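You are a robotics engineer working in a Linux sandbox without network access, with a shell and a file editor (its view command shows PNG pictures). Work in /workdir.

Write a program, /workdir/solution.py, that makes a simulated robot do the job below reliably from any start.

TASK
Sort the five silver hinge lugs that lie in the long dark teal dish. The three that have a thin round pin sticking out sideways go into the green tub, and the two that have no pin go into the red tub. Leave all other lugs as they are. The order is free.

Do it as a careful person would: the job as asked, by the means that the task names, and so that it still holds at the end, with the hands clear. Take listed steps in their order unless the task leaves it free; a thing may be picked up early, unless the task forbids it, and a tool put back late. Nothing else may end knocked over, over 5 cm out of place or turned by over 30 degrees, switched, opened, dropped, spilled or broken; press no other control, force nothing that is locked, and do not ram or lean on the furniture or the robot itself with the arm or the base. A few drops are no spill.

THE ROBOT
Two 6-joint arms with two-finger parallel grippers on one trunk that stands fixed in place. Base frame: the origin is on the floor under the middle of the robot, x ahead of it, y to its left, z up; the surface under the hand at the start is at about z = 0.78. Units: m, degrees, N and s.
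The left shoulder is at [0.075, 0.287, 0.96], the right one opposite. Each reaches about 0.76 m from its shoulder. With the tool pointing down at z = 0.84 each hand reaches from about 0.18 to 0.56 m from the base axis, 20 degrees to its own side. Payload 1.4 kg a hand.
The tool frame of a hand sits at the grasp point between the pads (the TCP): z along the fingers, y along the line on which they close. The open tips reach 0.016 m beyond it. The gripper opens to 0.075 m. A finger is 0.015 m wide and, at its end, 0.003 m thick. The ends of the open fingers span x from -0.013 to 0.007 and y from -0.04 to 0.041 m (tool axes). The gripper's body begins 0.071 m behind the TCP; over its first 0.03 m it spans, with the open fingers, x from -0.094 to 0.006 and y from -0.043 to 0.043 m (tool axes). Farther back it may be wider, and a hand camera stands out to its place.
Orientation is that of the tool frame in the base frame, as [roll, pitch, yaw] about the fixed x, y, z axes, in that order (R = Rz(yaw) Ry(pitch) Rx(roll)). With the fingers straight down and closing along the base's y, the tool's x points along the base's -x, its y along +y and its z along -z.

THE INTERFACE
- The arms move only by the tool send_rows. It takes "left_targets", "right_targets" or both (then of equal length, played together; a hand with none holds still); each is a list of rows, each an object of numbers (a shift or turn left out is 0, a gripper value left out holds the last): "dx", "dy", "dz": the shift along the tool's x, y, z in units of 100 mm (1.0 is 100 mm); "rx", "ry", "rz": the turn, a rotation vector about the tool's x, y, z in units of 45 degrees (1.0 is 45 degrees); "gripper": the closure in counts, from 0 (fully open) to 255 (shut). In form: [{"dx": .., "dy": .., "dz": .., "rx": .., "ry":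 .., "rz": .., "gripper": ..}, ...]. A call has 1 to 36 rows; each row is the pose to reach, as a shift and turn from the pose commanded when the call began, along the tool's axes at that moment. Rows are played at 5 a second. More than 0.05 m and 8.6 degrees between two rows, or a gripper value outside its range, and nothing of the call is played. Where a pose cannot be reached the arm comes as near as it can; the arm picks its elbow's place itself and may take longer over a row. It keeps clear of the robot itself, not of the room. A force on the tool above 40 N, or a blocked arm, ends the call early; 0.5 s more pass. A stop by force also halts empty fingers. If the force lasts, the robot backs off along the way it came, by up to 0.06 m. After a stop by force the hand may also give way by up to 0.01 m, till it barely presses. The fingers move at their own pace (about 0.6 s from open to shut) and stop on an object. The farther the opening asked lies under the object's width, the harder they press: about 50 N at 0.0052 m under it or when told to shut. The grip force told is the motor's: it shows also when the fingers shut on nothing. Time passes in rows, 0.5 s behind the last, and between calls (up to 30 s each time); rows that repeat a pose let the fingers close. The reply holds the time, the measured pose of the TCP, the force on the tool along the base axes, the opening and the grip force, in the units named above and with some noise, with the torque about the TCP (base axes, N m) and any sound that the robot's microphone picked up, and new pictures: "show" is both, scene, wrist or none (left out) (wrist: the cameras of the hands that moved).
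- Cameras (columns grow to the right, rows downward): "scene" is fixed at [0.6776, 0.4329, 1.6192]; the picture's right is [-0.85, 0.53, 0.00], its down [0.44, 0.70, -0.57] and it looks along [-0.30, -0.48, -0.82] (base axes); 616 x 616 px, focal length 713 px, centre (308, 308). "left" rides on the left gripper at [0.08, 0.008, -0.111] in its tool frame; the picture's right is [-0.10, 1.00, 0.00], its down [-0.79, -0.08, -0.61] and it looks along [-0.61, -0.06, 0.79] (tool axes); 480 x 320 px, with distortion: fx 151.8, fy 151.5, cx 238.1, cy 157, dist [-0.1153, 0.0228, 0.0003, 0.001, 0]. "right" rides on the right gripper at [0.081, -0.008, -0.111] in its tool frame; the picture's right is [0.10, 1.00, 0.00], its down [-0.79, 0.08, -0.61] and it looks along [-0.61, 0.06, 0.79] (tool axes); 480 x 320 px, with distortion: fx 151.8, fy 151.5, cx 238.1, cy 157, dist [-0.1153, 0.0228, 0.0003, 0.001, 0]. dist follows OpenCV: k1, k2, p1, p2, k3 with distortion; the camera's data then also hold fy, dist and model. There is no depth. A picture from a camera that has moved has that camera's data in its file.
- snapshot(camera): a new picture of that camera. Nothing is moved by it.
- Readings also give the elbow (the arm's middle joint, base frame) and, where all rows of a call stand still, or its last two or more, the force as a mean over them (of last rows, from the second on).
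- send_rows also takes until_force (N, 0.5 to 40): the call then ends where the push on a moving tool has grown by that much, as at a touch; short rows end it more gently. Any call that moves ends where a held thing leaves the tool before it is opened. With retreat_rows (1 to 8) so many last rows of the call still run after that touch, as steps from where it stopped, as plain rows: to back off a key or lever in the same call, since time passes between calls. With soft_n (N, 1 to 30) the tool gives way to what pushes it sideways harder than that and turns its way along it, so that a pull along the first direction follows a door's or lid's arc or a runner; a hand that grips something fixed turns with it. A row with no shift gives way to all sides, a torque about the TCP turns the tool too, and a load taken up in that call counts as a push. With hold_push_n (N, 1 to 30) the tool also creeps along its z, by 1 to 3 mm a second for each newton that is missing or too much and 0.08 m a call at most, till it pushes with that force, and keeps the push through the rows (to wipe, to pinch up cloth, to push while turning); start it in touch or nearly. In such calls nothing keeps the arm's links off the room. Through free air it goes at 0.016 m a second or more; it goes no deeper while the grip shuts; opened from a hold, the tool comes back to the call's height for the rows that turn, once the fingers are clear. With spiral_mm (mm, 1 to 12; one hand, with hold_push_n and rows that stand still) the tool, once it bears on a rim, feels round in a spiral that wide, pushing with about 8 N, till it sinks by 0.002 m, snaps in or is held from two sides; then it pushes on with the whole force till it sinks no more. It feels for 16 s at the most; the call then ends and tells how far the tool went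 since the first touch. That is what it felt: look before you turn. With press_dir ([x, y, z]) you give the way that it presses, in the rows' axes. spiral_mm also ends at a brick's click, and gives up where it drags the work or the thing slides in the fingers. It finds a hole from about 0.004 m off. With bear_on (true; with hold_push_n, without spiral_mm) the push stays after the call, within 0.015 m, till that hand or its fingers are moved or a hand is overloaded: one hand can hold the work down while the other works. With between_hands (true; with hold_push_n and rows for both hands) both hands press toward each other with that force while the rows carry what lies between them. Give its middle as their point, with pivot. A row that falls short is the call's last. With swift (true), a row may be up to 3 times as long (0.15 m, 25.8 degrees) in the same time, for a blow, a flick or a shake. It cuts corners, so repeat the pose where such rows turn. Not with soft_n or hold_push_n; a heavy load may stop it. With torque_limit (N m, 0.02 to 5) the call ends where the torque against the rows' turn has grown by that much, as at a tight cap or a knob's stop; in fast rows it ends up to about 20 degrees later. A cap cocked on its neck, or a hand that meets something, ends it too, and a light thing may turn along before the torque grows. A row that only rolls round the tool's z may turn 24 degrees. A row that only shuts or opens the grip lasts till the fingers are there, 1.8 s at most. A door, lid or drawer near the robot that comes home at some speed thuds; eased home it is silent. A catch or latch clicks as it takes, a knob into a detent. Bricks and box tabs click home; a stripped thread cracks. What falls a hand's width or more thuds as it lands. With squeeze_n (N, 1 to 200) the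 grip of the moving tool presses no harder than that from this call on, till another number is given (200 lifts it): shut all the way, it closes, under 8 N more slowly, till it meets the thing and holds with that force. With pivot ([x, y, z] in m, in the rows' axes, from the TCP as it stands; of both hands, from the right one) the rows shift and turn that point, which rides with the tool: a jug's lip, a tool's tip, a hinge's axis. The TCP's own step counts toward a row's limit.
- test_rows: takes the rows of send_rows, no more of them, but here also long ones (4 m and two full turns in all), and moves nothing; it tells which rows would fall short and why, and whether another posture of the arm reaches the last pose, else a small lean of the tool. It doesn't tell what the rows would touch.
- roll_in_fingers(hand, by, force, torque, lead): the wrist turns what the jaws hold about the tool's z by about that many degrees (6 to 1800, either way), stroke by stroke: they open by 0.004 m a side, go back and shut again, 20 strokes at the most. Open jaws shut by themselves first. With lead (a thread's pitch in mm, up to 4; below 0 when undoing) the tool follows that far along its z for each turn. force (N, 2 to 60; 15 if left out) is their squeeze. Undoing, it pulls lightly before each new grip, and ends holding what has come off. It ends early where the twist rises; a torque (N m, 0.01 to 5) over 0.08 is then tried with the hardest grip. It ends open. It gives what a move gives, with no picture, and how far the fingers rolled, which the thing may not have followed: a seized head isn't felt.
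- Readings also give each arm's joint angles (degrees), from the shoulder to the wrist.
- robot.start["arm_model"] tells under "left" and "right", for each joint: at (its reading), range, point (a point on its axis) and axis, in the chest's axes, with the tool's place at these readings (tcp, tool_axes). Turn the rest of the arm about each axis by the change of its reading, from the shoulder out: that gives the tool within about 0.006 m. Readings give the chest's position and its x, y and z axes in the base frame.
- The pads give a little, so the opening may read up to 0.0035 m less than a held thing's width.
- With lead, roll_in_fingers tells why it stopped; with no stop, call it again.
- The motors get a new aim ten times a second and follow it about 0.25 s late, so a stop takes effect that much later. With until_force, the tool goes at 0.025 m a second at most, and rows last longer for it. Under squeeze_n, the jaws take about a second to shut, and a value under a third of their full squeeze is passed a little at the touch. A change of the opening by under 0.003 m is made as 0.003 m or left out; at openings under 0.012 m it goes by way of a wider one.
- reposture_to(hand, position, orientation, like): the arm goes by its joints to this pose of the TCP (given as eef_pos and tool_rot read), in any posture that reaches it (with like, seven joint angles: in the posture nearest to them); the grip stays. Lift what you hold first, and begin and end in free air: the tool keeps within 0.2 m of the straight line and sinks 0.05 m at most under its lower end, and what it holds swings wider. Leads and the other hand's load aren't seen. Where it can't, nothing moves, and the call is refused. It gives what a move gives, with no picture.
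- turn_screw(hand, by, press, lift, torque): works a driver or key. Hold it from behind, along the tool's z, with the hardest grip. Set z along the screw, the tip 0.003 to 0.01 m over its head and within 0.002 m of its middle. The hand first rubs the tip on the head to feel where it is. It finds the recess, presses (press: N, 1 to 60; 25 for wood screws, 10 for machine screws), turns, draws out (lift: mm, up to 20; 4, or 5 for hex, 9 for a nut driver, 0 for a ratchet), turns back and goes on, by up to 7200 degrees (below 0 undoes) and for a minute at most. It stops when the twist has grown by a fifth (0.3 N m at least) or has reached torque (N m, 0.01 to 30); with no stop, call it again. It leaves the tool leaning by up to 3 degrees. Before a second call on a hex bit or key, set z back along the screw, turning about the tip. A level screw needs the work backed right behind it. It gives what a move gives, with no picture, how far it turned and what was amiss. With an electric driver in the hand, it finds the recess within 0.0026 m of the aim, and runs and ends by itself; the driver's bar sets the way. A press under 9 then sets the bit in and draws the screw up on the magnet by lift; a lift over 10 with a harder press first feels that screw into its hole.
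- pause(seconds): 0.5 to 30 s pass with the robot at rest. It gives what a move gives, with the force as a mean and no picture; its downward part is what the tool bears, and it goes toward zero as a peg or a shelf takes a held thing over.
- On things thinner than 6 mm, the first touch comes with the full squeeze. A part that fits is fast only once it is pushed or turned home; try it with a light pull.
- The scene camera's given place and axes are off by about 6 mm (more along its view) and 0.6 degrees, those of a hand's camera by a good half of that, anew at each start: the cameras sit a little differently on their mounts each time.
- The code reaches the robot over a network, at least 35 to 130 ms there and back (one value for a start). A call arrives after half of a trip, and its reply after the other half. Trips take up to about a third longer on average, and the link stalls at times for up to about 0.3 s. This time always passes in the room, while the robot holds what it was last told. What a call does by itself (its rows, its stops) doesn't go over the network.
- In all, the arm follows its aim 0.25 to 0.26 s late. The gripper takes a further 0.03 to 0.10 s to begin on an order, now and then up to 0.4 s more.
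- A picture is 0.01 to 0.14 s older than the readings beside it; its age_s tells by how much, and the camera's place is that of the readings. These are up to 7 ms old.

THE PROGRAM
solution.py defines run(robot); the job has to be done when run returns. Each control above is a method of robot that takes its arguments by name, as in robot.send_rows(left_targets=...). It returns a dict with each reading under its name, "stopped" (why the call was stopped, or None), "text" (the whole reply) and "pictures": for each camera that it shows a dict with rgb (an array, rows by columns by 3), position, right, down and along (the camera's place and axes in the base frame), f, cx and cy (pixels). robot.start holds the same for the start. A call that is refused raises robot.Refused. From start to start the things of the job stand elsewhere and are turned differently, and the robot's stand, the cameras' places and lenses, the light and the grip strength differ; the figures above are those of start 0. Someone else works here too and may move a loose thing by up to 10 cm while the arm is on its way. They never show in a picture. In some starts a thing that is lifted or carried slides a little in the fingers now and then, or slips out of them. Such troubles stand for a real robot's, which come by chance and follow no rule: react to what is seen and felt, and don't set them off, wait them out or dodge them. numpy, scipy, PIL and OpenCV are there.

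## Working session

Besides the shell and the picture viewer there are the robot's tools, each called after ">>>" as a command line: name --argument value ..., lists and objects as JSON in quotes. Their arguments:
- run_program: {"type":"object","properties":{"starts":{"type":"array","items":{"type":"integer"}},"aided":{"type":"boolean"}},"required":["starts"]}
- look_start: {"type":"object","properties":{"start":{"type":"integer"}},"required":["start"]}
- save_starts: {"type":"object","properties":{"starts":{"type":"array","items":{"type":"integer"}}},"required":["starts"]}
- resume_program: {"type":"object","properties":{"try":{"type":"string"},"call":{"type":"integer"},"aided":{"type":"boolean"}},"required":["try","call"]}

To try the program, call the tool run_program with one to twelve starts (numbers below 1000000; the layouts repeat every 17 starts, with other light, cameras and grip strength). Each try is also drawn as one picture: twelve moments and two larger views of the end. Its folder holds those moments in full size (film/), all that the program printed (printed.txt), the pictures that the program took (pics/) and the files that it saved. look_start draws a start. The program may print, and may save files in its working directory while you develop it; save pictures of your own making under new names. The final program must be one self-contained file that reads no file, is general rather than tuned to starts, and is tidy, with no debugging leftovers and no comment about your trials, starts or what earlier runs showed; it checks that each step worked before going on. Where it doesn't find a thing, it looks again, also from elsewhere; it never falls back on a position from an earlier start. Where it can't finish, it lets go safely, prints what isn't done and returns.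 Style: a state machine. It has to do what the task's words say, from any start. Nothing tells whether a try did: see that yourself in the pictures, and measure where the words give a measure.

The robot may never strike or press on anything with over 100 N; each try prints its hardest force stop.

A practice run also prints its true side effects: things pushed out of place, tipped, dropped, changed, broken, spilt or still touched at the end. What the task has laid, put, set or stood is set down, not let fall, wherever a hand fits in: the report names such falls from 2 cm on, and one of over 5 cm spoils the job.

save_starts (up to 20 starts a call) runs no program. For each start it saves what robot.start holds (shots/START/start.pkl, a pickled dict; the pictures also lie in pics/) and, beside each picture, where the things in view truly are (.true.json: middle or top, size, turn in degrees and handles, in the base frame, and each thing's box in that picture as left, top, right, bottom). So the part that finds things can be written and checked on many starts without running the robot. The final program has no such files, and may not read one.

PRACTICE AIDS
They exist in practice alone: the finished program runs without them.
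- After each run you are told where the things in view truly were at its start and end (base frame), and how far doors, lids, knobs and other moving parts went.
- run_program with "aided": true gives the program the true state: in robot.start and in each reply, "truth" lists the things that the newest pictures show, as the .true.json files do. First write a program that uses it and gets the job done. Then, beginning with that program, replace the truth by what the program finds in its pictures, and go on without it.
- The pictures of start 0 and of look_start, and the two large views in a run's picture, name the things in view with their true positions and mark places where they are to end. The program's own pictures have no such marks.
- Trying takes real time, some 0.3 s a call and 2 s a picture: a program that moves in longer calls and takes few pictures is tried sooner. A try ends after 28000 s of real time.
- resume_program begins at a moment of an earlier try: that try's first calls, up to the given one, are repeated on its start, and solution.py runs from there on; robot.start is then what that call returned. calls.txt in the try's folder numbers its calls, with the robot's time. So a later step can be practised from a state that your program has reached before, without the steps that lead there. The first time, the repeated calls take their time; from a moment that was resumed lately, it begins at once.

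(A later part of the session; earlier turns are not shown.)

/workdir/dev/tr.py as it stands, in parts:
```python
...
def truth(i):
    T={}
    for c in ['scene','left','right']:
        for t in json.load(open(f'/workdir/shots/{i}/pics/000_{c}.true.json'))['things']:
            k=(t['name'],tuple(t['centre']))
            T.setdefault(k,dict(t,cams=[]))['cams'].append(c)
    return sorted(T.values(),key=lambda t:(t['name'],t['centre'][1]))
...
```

View /workdir/dev/z.png

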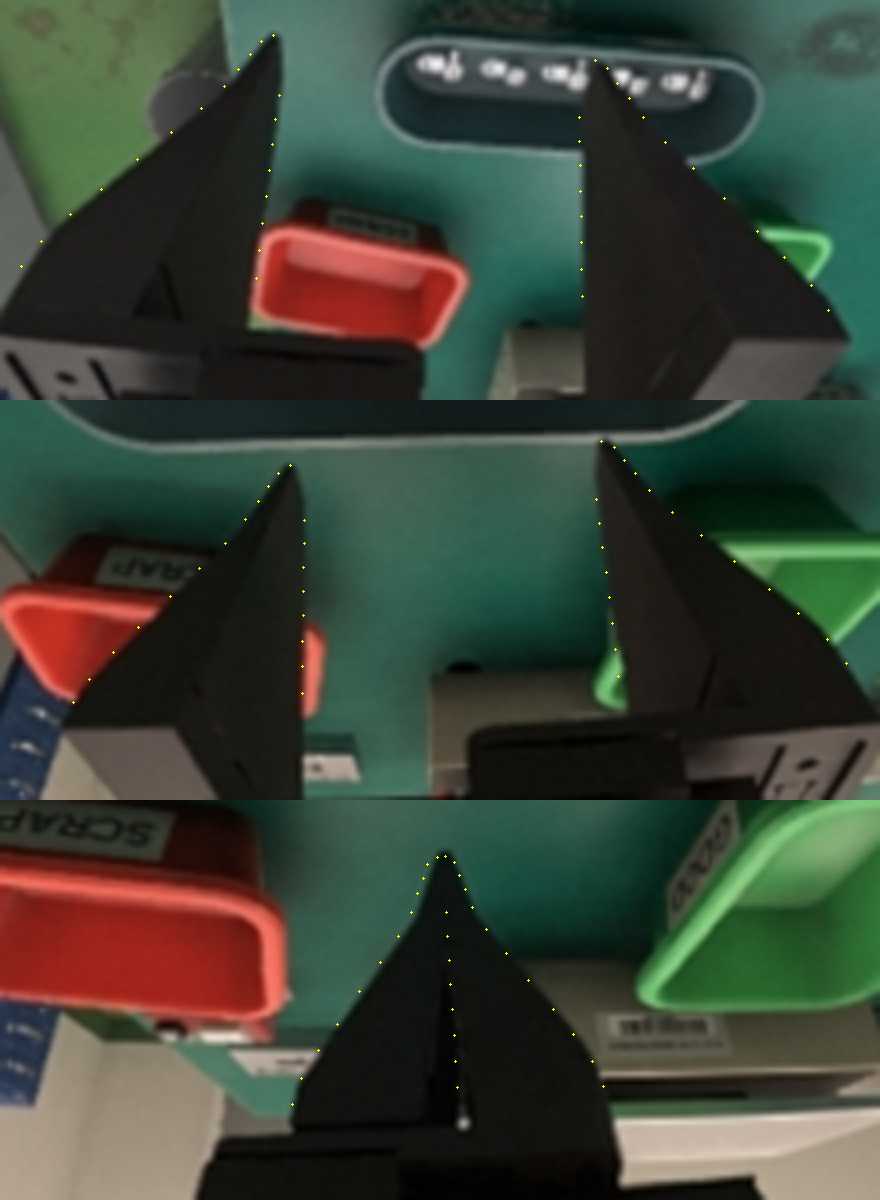

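```bash
cd /workdir; df -h . | tail -1; mkdir -p parts; cat > parts/a_geometry.py <<'E'
"""Sort the hinge lugs in the teal dish: with a pin to the green tub, without to the red one.

The arms' readings are too coarse for parts this small, so every fine move is aimed by the hand's
own camera. The outline of the fingers tells where that camera sits on the hand, and the rim of a
vessel tells where it is in the room. The lugs are found by fitting a drawing of one to the pictures.

Lengths are in metres and poses are 4 x 4 matrices, in the base frame unless said otherwise.
"""
import enum
import itertools
from dataclasses import dataclass

import cv2
import numpy as np
from scipy.optimize import least_squares
from scipy.spatial import cKDTree
from scipy.spatial.transform import Rotation

MM = 0.001
TABLE_Z = 0.78
UP = np.array([0.0, 0.0, 1.0])
FINGERS_DOWN = np.diag([-1.0, 1.0, -1.0])


# ---------------------------------------------------------------------------------------- geometry

def turn(axes, degrees):
    return Rotation.from_euler(axes, degrees, degrees=True).as_matrix()


def turn_by(vector):
    return cv2.Rodrigues(np.asarray(vector, float))[0]


def turn_vector(rotation):
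    return Rotation.from_matrix(rotation).as_rotvec()


def frame(position=(0, 0, 0), rotation=np.eye(3)):
    pose = np.eye(4)
    pose[:3, :3], pose[:3, 3] = rotation, position
    return pose


def from_frame(pose, points):
    return np.asarray(points) @ pose[:3, :3].T + pose[:3, 3]


def into_frame(pose, points):
    return (np.asarray(points) - pose[:3, 3]) @ pose[:3, :3]


def shifted(pose, shift):
    return frame(pose[:3, 3] + shift, pose[:3, :3])


def at_height(pose, z):
    return shifted(pose, UP * (z - pose[2, 3]))


def nudged(pose, step, pivot):
    """The pose turned about the pivot by the vector step[3:] and then shifted by step[:3]."""
    rotation = turn_by(step[3:])
    return frame(pivot - rotation @ pivot + step[:3], rotation) @ pose


def heading(vector):
    return np.degrees(np.arctan2(vector[1], vector[0]))


def unit(vectors):
    return vectors / np.maximum(np.linalg.norm(vectors, axis=-1, keepdims=True), 1e-12)


def grid(*axes):
    return np.stack(np.meshgrid(*axes, indexing="ij"), -1).reshape(-1, len(axes))


# ---------------------------------------------------------------------------------------- pictures

def camera_pose(picture):
    axes = np.array([picture["right"], picture["down"], picture["along"]]).T
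    return frame(picture["position"], Rotation.from_matrix(axes).as_matrix())


def sample(image, pixels, method=cv2.INTER_LINEAR):
    """The image's values at a two-dimensional array of (column, row) places."""
    return cv2.remap(image, pixels.astype(np.float32), None, method)


class View:
    """A picture together with the pose of the camera that took it."""

    def __init__(self, picture, pose):
        self.rgb = np.asarray(picture["rgb"], np.float32)
        self.pose = pose
        self.focal = np.array([picture["f"], picture.get("fy", picture["f"])])
        self.centre = np.array([picture["cx"], picture["cy"]]) - 0.5
        self.distortion = np.asarray(picture.get("dist", np.zeros(5)), float)
        self.clear = np.ones(self.rgb.shape[:2], bool)  # False where the hand is in the way

    @property
    def eye(self):
        return self.pose[:3, 3]

    def project(self, points, pose=None):
        local = into_frame(self.pose if pose is None else pose, points)
        depth = np.maximum(local[..., 2], MM)
        x, y = (np.clip(local[..., k] / depth, -5, 5) for k in (0, 1))
        k1, k2, p1, p2, k3 = self.distortion
        r2 = x * x + y * y
        radial = 1 + r2 * (k1 + r2 * (k2 + r2 * k3))
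        bent = [x * radial + 2 * p1 * x * y + p2 * (r2 + 2 * x * x),
                y * radial + 2 * p2 * x * y + p1 * (r2 + 2 * y * y)]
        return np.stack(bent, -1) * self.focal + self.centre

    def across(self, points, tangents):
        """Unit vectors in the picture, square to a curve that is given by points and tangents."""
        along = unit(self.project(points + 0.1 * MM * tangents) - self.project(points))
        return np.stack([along[:, 1], -along[:, 0]], -1)

    def covered_by(self, points):
        """A mask of the pixels within the convex outline of the points."""
        mask = np.zeros(self.clear.shape, np.uint8)
        cv2.fillConvexPoly(mask, cv2.convexHull(np.rint(self.project(points)).astype(np.int32)), 1)
        return mask > 0

    def shows(self, points, mask=None):
        mask = self.clear if mask is None else mask
        return sample(mask.astype(np.float32), self.project(points)[None])[0] > 0.99


def level_plane(centre, reach, z, step):
    """A square array of points round the centre, at height z."""
    offsets = np.arange(-round(reach / step), round(reach / step) + 1) * step
    return grid(centre[0] + offsets, centre[1] + offsets, [z]).reshape(len(offsets), -1, 3)


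E
cat > parts/b_vessel.py <<'E'
# ----------------------------------------------------------------------------------------- vessels

@dataclass(eq=False)
class Vessel:
    """An open container with a rounded rectangular rim. Its x axis runs along its length."""
    name: str
    length: float
    width: float
    height: float
    corner: float  # outer radius of the rim's corners
    rim: float  # breadth of the rim
    inset: float  # how far the floor's edge lies inside the rim's outer edge
    channel: int | None  # the colour channel that stands out in it, if any
    pose: np.ndarray | None = None

    floor = TABLE_Z + 4 * MM

    @property
    def middle(self):
        return self.pose[:3, 3]

    def outline(self, inset, height, count=96):
        """Evenly spaced points and outward normals of a level ring, in the vessel's own frame."""
        angles = np.radians((np.arange(4)[:, None] * 90 + np.linspace(0.01, 89.99, 16)).ravel())
        angles = np.append(angles, angles[0])
        normals = np.column_stack([np.cos(angles), np.sin(angles), 0 * angles])
        straight = np.array([self.length / 2 - self.corner, self.width / 2 - self.corner, 0])
        points = np.sign(normals) * straight + normals * (self.corner - inset) + UP * height
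        way = np.append(0, np.cumsum(np.linalg.norm(np.diff(points, axis=0), axis=1)))
        marks = np.linspace(0, way[-1], count, endpoint=False)
        both = np.column_stack([np.interp(marks, way, c) for c in np.hstack([points, normals]).T])
        return both[:, :3], both[:, 3:]

    def ring(self, inset, height):
        return from_frame(self.pose, self.outline(inset, height)[0])

    def beyond_edge(self, points):
        """How far points lie outside the rim's outer edge, seen from above; negative within it."""
        size = np.array([self.length, self.width])
        q = np.abs(into_frame(self.pose, points)[..., :2]) - size / 2 + self.corner
        return np.linalg.norm(np.maximum(q, 0), axis=-1) + np.minimum(q.max(-1), 0) - self.corner

    def clearance(self, points):
        """The distance of points from the wall. The space under the rim counts as wall."""
        out, z = self.beyond_edge(points), points[..., 2]
        top = TABLE_Z + self.height
        slope = (self.inset - self.rim) / (top - self.floor)
        within = (slope * (z - self.floor) - self.inset - out) / np.hypot(1, slope)
        return np.maximum(np.maximum(within, out), z - top)

    def rim_images(self, view):
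        """An image in which the rim is a bright line, and a mask of where the colour suits it."""
        rgb = cv2.GaussianBlur(view.rgb, (0, 0), 0.7)
        share = rgb / (rgb.sum(2, keepdims=True) + 1)
        lead = [share[..., k] - np.delete(share, k, 2).max(2) for k in (0, 1)]
        if self.channel is None:
            image, suits = rgb.min(2), (lead[0] < 0.12) & (lead[1] < 0.12)
        else:
            image, suits = rgb.mean(2), lead[self.channel] > 0.05
        return image, (suits & view.clear).astype(np.float32)

    def search(self, view, centre, reach):
        """The pose within reach of the centre at which the picture shows most of the rim."""
        step, directions = 2 * MM, 12
        image, suits = self.rim_images(view)
        margin = round((np.hypot(self.length, self.width) / 2) / step)
        plane = level_plane(centre, reach + margin * step, TABLE_Z + self.height, step)
        pixels = view.project(plane)
        image = cv2.GaussianBlur(sample(np.log(image + 20), pixels), (0, 0), 0.5)
        suits = sample(suits, pixels) > 0.5
        lines = []
        for angle in np.arange(directions) * np.pi / directions:
            aside = np.array([np.sin(angle), np.cos(angle)]) * (self.rim + 2 * MM) / step
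            flanks = [cv2.warpAffine(image, np.column_stack([np.eye(2), s * aside]), image.shape)
                      for s in (-1, 1)]
            line = np.clip((image - np.maximum(*flanks) - 0.02) / 0.08, 0, 1) * suits
            lines.append(cv2.GaussianBlur(cv2.dilate(line, np.ones((3, 3))), (0, 0), 0.8))
        points, normals = self.outline(self.rim / 2, 0, 48)
        size = len(plane) - 2 * margin
        best_score, best_pose = -1, None
        for yaw in range(0, 180, 3):
            rotation = turn("z", yaw)
            cells = np.rint(points @ rotation.T / step).astype(int) + margin
            bins = np.rint(heading(rotation @ normals.T) * directions / 180).astype(int) % directions
            score = sum(lines[k][i:i + size, j:j + size] for (i, j, _), k in zip(cells, bins))
            if score.max() > best_score:
                i, j = np.unravel_index(score.argmax(), score.shape)
                position = plane[i + margin, j + margin] - UP * self.height
                best_score, best_pose = score.max(), frame(position, rotation)
        if self.pose is not None and best_pose[:3, 0] @ self.pose[:3, 0] < 0:
            best_pose = best_pose @ frame(rotation=turn("z", 180))
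        return best_pose

    def fit(self, view, guess, tilt_doubt):
        """Refine a pose in all six degrees of freedom. Also gives the share of the rim that fits."""
        image, suits = self.rim_images(view)
        points, normals = self.outline(self.rim / 2, self.height, 144)
        pivot = guess[:3, 3] + UP * self.height
        doubt = np.append([30 * MM] * 3, np.radians([tilt_doubt, tilt_doubt, 10]))
        step, share = np.zeros(6), 0.0
        for reach in (8, 6, 4, 3, 2):
            pose = nudged(guess, step, pivot)
            ring, outward = from_frame(pose, points), normals @ pose[:3, :3].T
            pixels, across = view.project(ring), view.across(ring, np.cross(UP, outward))
            half = np.abs(((view.project(ring + outward * self.rim / 2) - pixels) * across).sum(1))
            offsets = np.arange(-reach, reach + 0.1, 0.2)
            probes = pixels[:, None] + offsets[:, None] * across[:, None]

            def beside(distances):
                aside = (distances[:, None] * across)[:, None]
                return np.array([sample(image, probes + s * aside, cv2.INTER_CUBIC) for s in (-1, 1)])

            crest, flanks = beside(np.maximum(half - 1.2, 0)).mean(0), beside(np.maximum(half + 1.2, 2))
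            is_line = (crest > 1.02 * flanks.max(0) + 1) & (sample(suits, probes) > 0.5)
            strength = (crest - flanks.mean(0)) * is_line
            peaks = strength.argmax(1)
            visible = view.shows(ring)
            found = visible & (strength.max(1) > 4) & (peaks > 0) & (peaks < len(offsets) - 1)
            if found.sum() < len(points) / 5:
                return guess, 0.0
            targets = pixels + offsets[peaks, None] * across

            def misses(trial):
                seen = view.project(from_frame(nudged(guess, trial, pivot), points))
                return ((seen - targets) * across).sum(1)[found]

            step = least_squares(lambda trial: np.append(misses(trial), trial / doubt), step,
                                 loss="cauchy", f_scale=reach / 3, x_scale=doubt).x
            share = (np.abs(misses(step)) < 1).sum() / max(visible.sum(), 0.6 * len(points))
        return nudged(guess, step, pivot), share


def make_vessels():
    tub = dict(length=0.164, width=0.124, height=0.055, corner=0.028, rim=0.0065, inset=0.021)
    dish = dict(length=0.25, width=0.085, height=0.045, corner=0.0425, rim=0.004, inset=0.0175)
    return (Vessel("teal dish", channel=None, **dish), Vessel("green tub", channel=1, **tub),
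            Vessel("red tub", channel=0, **tub))


E
cat > dev/tv.py <<'E'
import sys,glob,pickle,time,json
sys.path.insert(0,'dev'); from tr import truth
for f in sorted(glob.glob('parts/[ab]_*.py')): exec(open(f).read())
np.set_printoptions(suppress=True,precision=1,linewidth=200)
ids=sorted(int(p.split('/')[1]) for p in glob.glob('shots/*'))
S=[]
for i in ids:
    d=pickle.load(open(f'shots/{i}/start.pkl','rb')); p=d['pictures']['scene']; v=View(p,camera_pose(p)); T=truth(i); s=f'{i:3d}'; t0=time.time(); row=[]
    for ves,nm in zip(make_vessels(),('dish','good tub','scrap tub')):
        t=[t for t in T if nm in t['name']][0]
        g=ves.search(v,(.5,0),.36); q,share=ves.fit(v,g,.6)
        e=(g[:2,3]-t['centre'][:2])*1e3; e2=(q[:3,3]-np.r_[t['centre'][:2],.78])*1e3; a=(heading(q[:3,0])-t['yaw']+90)%180-90
        s+=f' | {e} {e2} {a:.1f} {share:.2f}'; row.append([np.linalg.norm(e),np.linalg.norm(e2[:2]),abs(a),share])
    S.append(row); row=np.array(row)
    if row[:,0].max()>25 or row[:,3].min()<.75: print(s,round(time.time()-t0,1))
S=np.array(S); np.set_printoptions(precision=2); print(len(S),'mean',S.mean(0),'max',S.max(0),'min',S.min(0),sep='\n')
E
```

```text
/dev/vda        252G  1.5G   80G   2% /
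```

>>> save_starts --starts '[17,18,19,20,21,22,23,24,25,26,27,28,29,30,31,32,33,34,35,36]'

```text
shots/17: start.pkl, pics/000_scene.true.json, pics/000_right.true.json, pics/000_left.true.json
shots/18: start.pkl, pics/000_scene.true.json, pics/000_right.true.json, pics/000_left.true.json
shots/19: start.pkl, pics/000_scene.true.json, pics/000_right.true.json, pics/000_left.true.json
shots/20: start.pkl, pics/000_scene.true.json, pics/000_right.true.json, pics/000_left.true.json
shots/21: start.pkl, pics/000_scene.true.json, pics/000_right.true.json, pics/000_left.true.json
shots/22: start.pkl, pics/000_scene.true.json, pics/000_right.true.json, pics/000_left.true.json
shots/23: start.pkl, pics/000_scene.true.json, pics/000_right.true.json, pics/000_left.true.json
shots/24: start.pkl, pics/000_scene.true.json, pics/000_right.true.json, pics/000_left.true.json
shots/25: start.pkl, pics/000_scene.true.json, pics/000_right.true.json, pics/000_left.true.json
shots/26: start.pkl, pics/000_scene.true.json, pics/000_right.true.json, pics/000_left.true.json
shots/27: start.pkl, pics/000_scene.true.json, pics/000_right.true.json, pics/000_left.true.json
shots/28: start.pkl, pics/000_scene.true.json, pics/000_right.true.json, pics/000_left.true.json
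shots/29: start.pkl, pics/000_scene.true.json, pics/000_right.true.json, pics/000_left.true.json
shots/30: start.pkl, pics/000_scene.true.json, pics/000_right.true.json, pics/000_left.true.json
shots/31: start.pkl, pics/000_scene.true.json, pics/000_right.true.json, pics/000_left.true.json
shots/32: start.pkl, pics/000_scene.true.json, pics/000_right.true.json, pics/000_left.true.json
shots/33: start.pkl, pics/000_scene.true.json, pics/000_right.true.json, pics/000_left.true.json
shots/34: start.pkl, pics/000_scene.true.json, pics/000_right.true.json, pics/000_left.true.json
shots/35: start.pkl, pics/000_scene.true.json, pics/000_right.true.json, pics/000_left.true.json
shots/36: start.pkl, pics/000_scene.true.json, pics/000_right.true.json, pics/000_left.true.json
```

```bash
cd /workdir; time python3 dev/tv.py; python3 - <<'E'
import sys,pickle; sys.path.insert(0,'dev'); from tr import truth
for i in (0,17,34,1,18,35):
    d=pickle.load(open(f'shots/{i}/start.pkl','rb'))
    print(i,d['pictures']['scene']['position'],d['left_eef_pos'],[(t['centre'][:2],t['yaw']) for t in truth(i) if t['name'] in('good tub','scrap tub') or 'dish' in t['name']])
E
```

```text
37
mean
[[10.84 14.29  0.38  0.93]
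 [ 9.63 11.71  0.33  0.98]
 [10.51 12.16  0.43  0.98]]
max
[[22.36 44.85  1.53  0.99]
 [20.12 25.87  1.24  1.  ]
 [23.71 28.16  1.03  1.  ]]
min
[[0.   2.48 0.02 0.86]
 [2.24 1.07 0.   0.8 ]
 [2.24 2.02 0.   0.85]]
0 [0.6776 0.4329 1.6192] [0.2572, 0.0876, 1.0265] [([0.39, 0.0], -90.0), ([0.563, 0.168], 178.0), ([0.581, -0.136], -103.0)]
17 [ 0.8104 -0.5515  1.4214] [0.2595, 0.4631, 1.0251] [([0.39, 0.0], -90.0), ([0.563, 0.168], 178.0), ([0.581, -0.136], -103.0)]
34 [0.6793 0.7434 1.5577] [0.2593, 0.4633, 1.0252] [([0.39, 0.0], -90.0), ([0.563, 0.168], 178.0), ([0.581, -0.136], -103.0)]
1 [0.919  0.4381 1.6157] [0.2629, 0.4602, 1.0239] [([0.39, 0.0], -90.0), ([0.538, 0.099], -173.0), ([0.563, -0.151], -96.0)]
18 [ 0.3618 -0.6589  1.4382] [0.2625, 0.4599, 1.0236] [([0.39, 0.0], -90.0), ([0.538, 0.099], -173.0), ([0.563, -0.151], -96.0)]
35 [1.132  0.1585 1.4685] [0.2625, 0.4601, 1.0238] [([0.39, 0.0], -90.0), ([0.538, 0.099], -173.0), ([0.563, -0.151], -96.0)]
real	0m22.995s
user	0m23.323s
sys	0m1.076s
```

```bash
cd /workdir; cat > dev/lugfit.py <<'E'
import sys,glob,pickle,time,json
for f in sorted(glob.glob('parts/[ab]_*.py')): exec(open(f).read())
np.set_printoptions(suppress=True,precision=2,linewidth=200)
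def prism(poly,a,b,R=np.eye(3),at=(0,0,0)):
    poly=np.array(poly,float); n=len(poly); lo=np.c_[poly,np.full(n,a)]@R.T+at; hi=np.c_[poly,np.full(n,b)]@R.T+at
    F=[lo,hi]+[np.array([lo[i],lo[i-1],hi[i-1],hi[i]]) for i in range(n)]; c=(lo+hi).mean(0)/2; out=[]
    for f in F:
        m=unit(np.cross(f[1]-f[0],f[2]-f[1])); out.append((f*MM,m*np.sign(m@(f.mean(0)-c))))
    return out
def circ(r,n=12,a=0,b=360): t=np.radians(np.linspace(a,b,n,endpoint=b-a<360)); return r*np.c_[np.cos(t),np.sin(t)]
def model(p,pin):
    bl,w,bh,th,hx,hr,nr,pr,pz,pl,L,px,tw=p[:13]
    blk=prism([(-5,-w/2),(bl-5,-w/2),(bl-5,w/2),(-5,w/2)],0,bh)
    tg=prism(np.vstack([[(bl-5,-tw/2)],circ(tw/2,7,-90,90)+(L-5-tw/2,0),[(bl-5,tw/2)]]),0,th)
    tg.append((np.c_[circ(hr)+(hx,0),np.full(12,th)]*MM,None))
    return [tg]+([prism(circ(pr),w/2,w/2+pl,turn('x',90),(px,0,pz))] if pin else [])+[blk,prism(circ(nr)+(bl/2-5,0),bh,16)]
def render(view,parts,T,o,n,pb):
    S=8; im=np.zeros((n*S,n*S),np.float32); eye=into_frame(T,view.eye); d=unit(eye)
    if len(parts)==4 and eye[1]<-.006: parts=[parts[0],parts[2],parts[1],parts[3]]
    for part in parts:
        for f,m in part:
            if m is not None and m@(eye-f[0])<=0: continue
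            b=0 if m is None else np.clip(((2*(m@d)*m-d)[2]-pb)/.3,0,1)
            cv2.fillConvexPoly(im,np.rint((view.project(from_frame(T,f))-o+.5)*S-.5).astype(np.int32),float(b))
    return cv2.resize(im,(n,n),interpolation=cv2.INTER_AREA)
L=pickle.load(open('runs/002_start0/log.pkl','rb')); dish=make_vessels()[0]; D=[]
for i in (3,4,11,14):
    r=L[i][2]; p=r['pictures']['left']; v=View(p,camera_pose(p)); dish.pose=frame((.39,0,.78),turn('z',-90))
    g=dish.search(v,dish.middle,.03); q,sh=dish.fit(v,g,3); v.pose=dish.pose@np.linalg.inv(q)@v.pose; print(i,sh,(q[:3,3]-dish.middle)*1e3,np.degrees(turn_vector(q[:3,:3]@dish.pose[:3,:3].T)))
    m=v.rgb.min(2); bg=cv2.medianBlur(m.astype(np.uint8),1)
    for k in range(-2,3):
        T=frame((.39,k*.042+.009,.784),turn('z',-90))
        if abs(T[1,3]-v.eye[1])>.09: continue
        o=np.rint(v.project(from_frame(T,[.008,-.002,.005]))).astype(int)-16
        D.append((v,T,k%2==0,o,m[o[1]:o[1]+32,o[0]:o[0]+32]))
p0=np.r_[10,11,12,3,18,2,2,1.5,7,10.5,28,0,11,.1,.9]
def one(p,j,x,M=None):
    v,T,pin,o,I=D[j]; B=cv2.GaussianBlur(render(v,M[pin] if M else model(p,pin),shifted(T,np.r_[x,0]*MM),o,32,p[13]),(0,0),p[14])
    if len(W)<=j: W.append(cv2.dilate((B>.1).astype(np.uint8),np.ones((5,5)))>0)
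    w=W[j]; A=np.c_[B[w],np.ones(w.sum())]; c=np.linalg.lstsq(A,I[w],rcond=None)[0]
    return (A@c-I[w]),B*c[0]+c[1]
W=[]; X=np.zeros((len(D),2)); p=p0.copy()
def gn(f,x,h,n):
    for _ in range(n):
        r=f(x); J=np.array([(f(x+e)-f(x-e))/2 for e in np.diag(h)]).T; x=x-h*np.linalg.solve(J.T@J+200*np.eye(len(x)),J.T@r)
    return x
for rep in range(5):
    M={k:model(p,k) for k in (True,False)}
    for j in range(len(D)): X[j]=gn(lambda x:one(p,j,x,M)[0],X[j],np.full(2,.3),2)
    def f(p):
        M={k:model(p,k) for k in (True,False)}; return np.concatenate([one(p,j,X[j]+p[15:],M)[0] for j in range(len(D))])
    q=gn(f,np.r_[p,0,0],np.r_[[.3]*13,.1,.05,.3,.3],2); p=q[:15]; X+=q[15:]; print(p,f(np.r_[p,0,0]).std())
print('bl,w,bh,th,hx,hr,nr,pr,pz,pl,L,px,tw'); print(X.T)
im=np.vstack([np.hstack([d[4] for d in D[:12]]),np.hstack([one(p,j,X[j])[1] for j in range(12)])])
cv2.imwrite('dev/z.png',cv2.resize(np.clip(im,0,255),None,fx=4.5,fy=4.5,interpolation=cv2.INTER_CUBIC))
E
time python3 dev/lugfit.py
```

```text
3 0.9166666666666666 [ 1.57  1.96 -2.8 ] [-0.36  1.58 -5.49]
4 0.8333333333333334 [ 0.63  1.52 -2.49] [ 0.03  1.63 -5.28]
11 0.875 [-6.64  2.48 -3.21] [-0.4   1.41 -5.52]
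14 0.9652777777777778 [ 2.35  2.23 -1.64] [ 1.12  0.77 -5.18]
[ 9.86 10.7  11.17  3.47 17.42  2.1   1.83  3.54  6.53 10.61 28.2  -0.22 11.4   0.56  0.64] 16.796639215391824
[ 9.84 10.65 11.11  3.44 17.4   2.11  1.84  3.42  6.42 10.55 28.19 -0.25 11.4   0.5   0.63] 16.547198988388114
[ 9.83 10.66 11.06  3.37 17.39  2.11  1.85  3.39  6.38 10.55 28.19 -0.27 11.4   0.5   0.63] 16.573749396957762
[ 9.85 10.64 11.07  3.39 17.4   2.11  1.85  3.43  6.31 10.49 28.19 -0.25 11.39  0.5   0.63] 16.535821116081696
[ 9.86 10.67 11.05  3.37 17.43  2.11  1.85  3.41  6.3  10.47 28.21 -0.24 11.41  0.5   0.63] 16.55449435251548
bl,w,bh,th,hx,hr,nr,pr,pz,pl,L,px,tw
[[ 1.28  1.08  1.21  1.1   1.15  1.04  1.06  0.98  1.05  1.09  0.83  0.74  0.91  0.59  0.6   0.5   0.59  0.54]
 [-0.41 -0.36 -0.15  0.04  0.27 -0.08 -0.01  0.34  0.33  0.36 -0.29 -0.13  0.02 -0.18 -0.17 -0.06 -0.06  0.18]][ WARN:0@8.080] global loadsave.cpp:1063 imwrite_ Unsupported depth image for selected encoder is fallbacked to CV_8U.

real	0m8.218s
user	0m8.270s
sys	0m0.084s
```

View /workdir/dev/z.png

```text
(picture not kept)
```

```bash
cd /workdir; sed -i 's/from scipy.spatial import cKDTree/from scipy.spatial import ConvexHull, cKDTree/; s/^from scipy.optimize import least_squares/from scipy import ndimage\nfrom scipy.optimize import least_squares/' parts/a_geometry.py
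cat > parts/c_lug.py <<'E'
# -------------------------------------------------------------------------------------------- lugs

def arc(radius, first=0, last=330, count=12):
    angles = np.radians(np.linspace(first, last, count))
    return radius * np.column_stack([np.cos(angles), np.sin(angles)])


def prism(outline, low, high, placing=np.eye(4)):
    """The faces, as (corners, outward normal), of a convex prism that is given in millimetres."""
    foot, top = (from_frame(placing, np.column_stack([outline, np.full(len(outline), z)])) * MM
                 for z in (low, high))
    sides = [np.array([foot[k], foot[k - 1], top[k - 1], top[k]]) for k in range(len(outline))]
    middle = (foot + top).mean(0) / 2
    faces = []
    for corners in [foot, top] + sides:
        normal = unit(np.cross(corners[1] - corners[0], corners[2] - corners[1]))
        faces.append((corners, normal * np.sign(normal @ (corners[0] - middle))))
    return faces


class LugShape:
    """A block on the origin with a stud on top, a flat tongue along x and perhaps a pin along -y."""
    block_middle = np.array([0, 0, 5.5]) * MM

    def __init__(self, pinned):
        self.pinned = pinned
        block = prism([(-5, -5.5), (5, -5.5), (5, 5.5), (-5, 5.5)], 0, 11)
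        tongue = prism([(5, -5.5), *(arc(5.5, -90, 90, 7) + (17.5, 0)), (5, 5.5)], 0, 3.2)
        parts = [(block, np.zeros(3)), (tongue, (1, 0, 0)), (prism(arc(1.9), 11, 16), UP)]
        if pinned:
            parts.append((prism(arc(2), 5.5, 16, frame((0, 0, 7), turn("x", 90))), (0, -1, 0)))
        self.points = self.surface([faces for faces, _ in parts])
        holes = prism(arc(2.1) + (17.5, 0), 0, 3.2)[:2]
        rows = [(corners, normal, side, 1) for faces, side in parts for corners, normal in faces]
        rows += [(corners, normal, (1, 0, 0), 0) for corners, normal in holes]
        self.normals, self.sides, self.metal = (np.array([row[k] for row in rows]) for k in (1, 2, 3))
        self.corners = np.vstack([row[0] for row in rows])
        self.first_corner = np.cumsum([0] + [len(row[0]) for row in rows])
        self.middle = self.points.mean(0)
        self.attitudes = self.resting_attitudes()

    @staticmethod
    def surface(parts):
        axes = np.arange(-5, 24), np.arange(-15.5, 6), np.arange(17)
        points = grid(*axes) * MM
        solid = np.any([np.all([(points - corners[0]) @ normal < 0.01 * MM
                                for corners, normal in faces], 0) for faces in parts], 0)
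        solid = solid.reshape([len(axis) for axis in axes])
        return points[(solid & ~ndimage.binary_erosion(solid)).ravel()]

    def resting_attitudes(self):
        """The rotations in which the lug can lie on a level floor."""
        planes = ConvexHull(self.corners - np.array([3.4, -self.pinned, 4.8]) * MM).equations
        downs = []
        for plane in sorted(planes, key=lambda p: -p[3]):
            foot = -plane[3] * plane[:3]
            stable = (planes[:, :3] @ foot + planes[:, 3]).max() < 0.05 * MM
            if stable and all(plane[:3] @ down < np.cos(np.radians(12)) for down in downs):
                downs.append(plane[:3])
        return [Rotation.align_vectors([-UP], [down])[0].as_matrix() for down in downs]

    def lying(self, spot, rotation):
        """The pose in which the lug has its middle over the spot and its lowest point as high."""
        position = spot - rotation @ self.middle
        position[2] = spot[2] - (self.corners @ rotation[2]).min()
        return frame(position, rotation)

    def draw(self, pose, eye, origin, size):
        """The lug's shine from the eye, cast onto a level map with cells of a millimetre.

        The metal mirrors the room, so a face is bright where it throws the view up to the ceiling.
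        """
        sight = unit(into_frame(pose, eye) - self.middle)
        facing = self.normals @ sight
        rise = (2 * facing[:, None] * self.normals - sight) @ pose[2, :3]
        shine = 255 * np.clip((rise - 0.1) / 0.4, 0, 1) * self.metal
        rays = from_frame(pose, self.corners) - eye
        cast = eye + rays * ((origin[2] - eye[2]) / rays[:, 2:])
        cells = np.rint(((cast - origin)[:, 1::-1] / MM + 0.5) * 4 - 0.5).astype(np.int32)
        canvas = np.zeros((4 * size, 4 * size), np.uint8)
        for k in np.argsort(self.sides @ sight, kind="stable"):
            if facing[k] > 0:
                cv2.fillConvexPoly(canvas, cells[self.first_corner[k]:self.first_corner[k + 1]], shine[k])
        return cv2.resize(canvas, (size, size), interpolation=cv2.INTER_AREA).astype(np.float32) / 255


SHAPES = (LugShape(pinned=False), LugShape(pinned=True))


@dataclass(eq=False)
class Lug:
    shape: LugShape
    pose: np.ndarray
    vessel: Vessel | None  # None on the bare table
    gain: float = 0.0  # how much shine it accounts for, in square millimetres
    match: float = 0.0  # the correlation of its drawing with the pictures

    @property
    def middle(self):
        return from_frame(self.pose, self.shape.middle)

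    @property
    def points(self):
        return from_frame(self.pose, self.shape.points)


class ShineMap:
    """What gleams on a vessel's floor or on the table, as seen from above, for each of some views."""
    window = 65
    slack = 12

    def __init__(self, views, masks, vessel, centre, reach):
        self.vessel = vessel
        z = vessel.floor if vessel else TABLE_Z
        self.plane = level_plane(centre, reach + self.window * MM, z, MM)
        self.eyes = [view.eye for view in views]
        self.blurs = [0.7 * np.linalg.norm(view.eye - centre) / view.focal[0] / MM for view in views]
        layers = [self.rectify(view, mask) for view, mask in zip(views, masks)]
        self.shine, self.seen = (np.array(layer, np.float32) for layer in zip(*layers))

    def rectify(self, view, mask):
        pixels = view.project(self.plane)
        white = np.clip(sample(view.rgb.min(2), pixels, cv2.INTER_CUBIC), 0, 255)
        seen = sample(mask.astype(np.float32), pixels) > 0.99
        white[~seen] = np.median(white[seen]) if seen.any() else 0
        ground = cv2.medianBlur(white.astype(np.uint8), 35).astype(np.float32)
        return np.clip((white - ground - 10) / np.maximum(0.7 * (220 - ground), 40), 0, 1) * seen, seen

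    def cells_round(self, point):
        i, j = np.rint((point - self.plane[0, 0])[:2] / MM).astype(int) - self.window // 2
        return np.s_[:, i:i + self.window, j:j + self.window]

    def drawings(self, shape, pose, cells):
        origin = self.plane[cells[1:]][0, 0]
        return np.minimum([1.3 * cv2.GaussianBlur(shape.draw(pose, eye, origin, self.window), (0, 0), blur)
                           for eye, blur in zip(self.eyes, self.blurs)], 1)

    def guesses(self, spot):
        """The best place near the spot for each shape, attitude and heading, likeliest first."""
        cells = self.cells_round(spot)
        border = [(0, 0)] + [(self.slack, self.slack)] * 2
        shine, seen = (np.pad(layer[cells], border, "edge") for layer in (self.shine, self.seen))
        found = []
        for shape in SHAPES:
            for attitude, yaw in itertools.product(shape.attitudes, range(0, 360, 15)):
                rotation = turn("z", yaw) @ attitude
                drawings = self.drawings(shape, shape.lying(spot, rotation), cells)
                gain = sum(2 * cv2.matchTemplate(s, d, cv2.TM_CCORR) - cv2.matchTemplate(v, d * d, cv2.TM_CCORR)
                           for s, v, d in zip(shine, seen, drawings))
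                shift = np.array(np.unravel_index(gain.argmax(), gain.shape)) - self.slack
                found.append((gain.max(), shape, shape.lying(spot + np.append(shift, 0) * MM, rotation)))
        return [guess[1:] for guess in sorted(found, key=lambda guess: -guess[0])]

    def refine(self, shape, pose):
        """The lug that fits best near a pose. Leaning and lying above the floor count against it."""
        middle = from_frame(pose, shape.middle)
        spot = np.append(middle[:2], from_frame(pose, shape.corners)[:, 2].min())
        cells = self.cells_round(spot)
        shine, seen = self.shine[cells], self.seen[cells]
        stride = np.array([0.5 * MM, 0.5 * MM, 0.5 * MM, 0.06, 0.06, 0.05])
        cost = np.array([0, 0, 0.8, 0.8, 0.8, 0])

        def posed(step):
            step = step * stride
            return shape.lying(spot + step[:3], turn_by(step[3:]) @ pose[:3, :3])

        def misfit(step):
            return np.append((self.drawings(shape, posed(step), cells) - shine) * seen, step * cost)

        step = np.zeros(6)
        rest = misfit(step)
        for _ in range(8):
            slopes = np.array([misfit(step + e) - misfit(step - e) for e in np.eye(6)]) / 2
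            change = np.clip(np.linalg.solve(slopes @ slopes.T + 0.2 * np.eye(6), slopes @ rest), -4, 4)
            trial = misfit(step - change)
            if trial @ trial > rest @ rest - 0.1:
                break
            step, rest = step - change, trial
        drawings = self.drawings(shape, posed(step), cells) * seen
        near = shine * ndimage.maximum_filter(drawings > 0.2, (1, 7, 7))
        match = (drawings * near).sum() / np.sqrt((drawings ** 2).sum() * (near ** 2).sum() + 1)
        return Lug(shape, posed(step), self.vessel, ((shine ** 2).sum() - rest @ rest) / len(shine), match)

    def lugs(self, region):
        """Account for the gleams in a region of the map one by one, the strongest first."""
        region, found = region.copy(), []
        for _ in range(12):
            strength = cv2.GaussianBlur(self.shine.sum(0) / np.maximum(self.seen.sum(0), 1), (0, 0), 7) * region
            if strength.max() < 0.1:
                break
            spot = self.plane[np.unravel_index(strength.argmax(), strength.shape)]
            fits = [self.refine(*guess) for guess in self.guesses(spot)[:8]]
            lug = max(fits, key=lambda fit: fit.gain)
            region &= np.linalg.norm(self.plane - spot, axis=2) > 6 * MM
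            if lug.gain > 30 and lug.match > 0.75:
                found.append(lug)
                cells = self.cells_round(lug.middle)
                free = ~ndimage.maximum_filter(self.drawings(lug.shape, lug.pose, cells) > 0.2, (1, 3, 3))
                self.shine[cells] *= free
                self.seen[cells] *= free
        return found


def vessel_map(vessel, views):
    mouth = vessel.ring(vessel.rim + 1.5 * MM, vessel.height)
    masks = [view.clear & view.covered_by(mouth) for view in views]
    return ShineMap(views, masks, vessel, vessel.middle, vessel.length / 2)


def lugs_in(vessel, views):
    chart = vessel_map(vessel, views)
    return chart.lugs(vessel.beyond_edge(chart.plane) < -vessel.inset / 2)


E
cat > dev/t.py <<'E'
import sys,glob,pickle,time,json
for f in sorted(glob.glob('parts/[abc]_*.py')): exec(open(f).read())
np.set_printoptions(suppress=True,precision=2,linewidth=200)
for s in SHAPES: print(len(s.points),s.middle*1e3,[(-a[2]).round(2).tolist() for a in s.attitudes])
L=pickle.load(open('runs/002_start0/log.pkl','rb')); dish=make_vessels()[0]
for i in (2,3,14):
    r=L[i][2]; p=r['pictures']['left']; v=View(p,camera_pose(p)); dish.pose=frame((.39,0,.78),turn('z',-90))
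    g=dish.search(v,dish.middle,.03); q,sh=dish.fit(v,g,3); v.pose=dish.pose@np.linalg.inv(q)@v.pose
    t=time.time(); F=lugs_in(dish,[v]); print(i,time.time()-t)
    for l in F: print('  ',l.shape.pinned,l.pose[:3,3]*1e3,round(heading(l.pose[:3,0]),1),l.pose[2,:3],round(l.gain),round(l.match,3))
E
export OMP_NUM_THREADS=1 OPENBLAS_NUM_THREADS=1; python3 dev/t.py
```

```text
1146 [5.26 0.   4.35] [[-0.0, -0.0, -1.0], [-0.0, -1.0, -0.0], [0.0, 1.0, -0.0], [0.4, 0.54, 0.74], [0.4, -0.54, 0.74], [-1.0, -0.0, -0.0], [0.51, 0.14, 0.85], [0.51, -0.14, 0.85]]
1218 [ 4.95 -0.73  4.5 ] [[-0.0, -0.0, -1.0], [0.0, 1.0, -0.0], [0.46, -0.4, 0.79], [-1.0, -0.0, -0.0], [0.4, 0.54, 0.74], [0.51, 0.14, 0.85], [0.19, 0.7, 0.69], [-0.57, -0.38, 0.73], [0.52, -0.85, 0.0]]
2 2.337634801864624
   True [391.51   9.15 784.07] -88.7 [ 0.01 -0.02  1.  ] 249 0.976
   False [391.18 -75.39 784.24] -87.6 [-0.   -0.03  1.  ] 209 0.977
   False [391.07 -33.13 784.29] -87.4 [-0.   -0.05  1.  ] 214 0.981
   False [392.    51.26 784.  ] -90.0 [0. 0. 1.] 210 0.964
   True [391.48  92.69 784.27] -90.5 [ 0.06 -0.05  1.  ] 205 0.967
3 2.32952880859375
   False [390.58 -33.21 784.37] -87.7 [-0.02 -0.02  1.  ] 235 0.983
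   True [390.49   8.79 784.17] -88.9 [ 0.02 -0.06  1.  ] 222 0.966
   True [390.73 -75.02 784.39] -89.1 [-0.01 -0.04  1.  ] 171 0.958
   True [390.49  93.15 784.31] -89.0 [ 0.01 -0.08  1.  ] 185 0.962
   True [390.24  50.42 796.2 ] -95.9 [-0.2  -0.73 -0.65] 131 0.891
14 2.311828851699829
   True [390.66   8.77 784.17] -91.5 [0.03 0.01 1.  ] 311 0.983
   False [390.48 -33.1  784.15] -89.6 [0.   0.01 1.  ] 264 0.989
   True [390.47 -74.91 784.3 ] -90.3 [-0.01  0.01  1.  ] 236 0.973
   False [390.82  50.68 784.11] -91.1 [0.02 0.02 1.  ] 281 0.991
   True [390.78  93.08 784.28] -90.8 [-0.01  0.01  1.  ] 285 0.98
```

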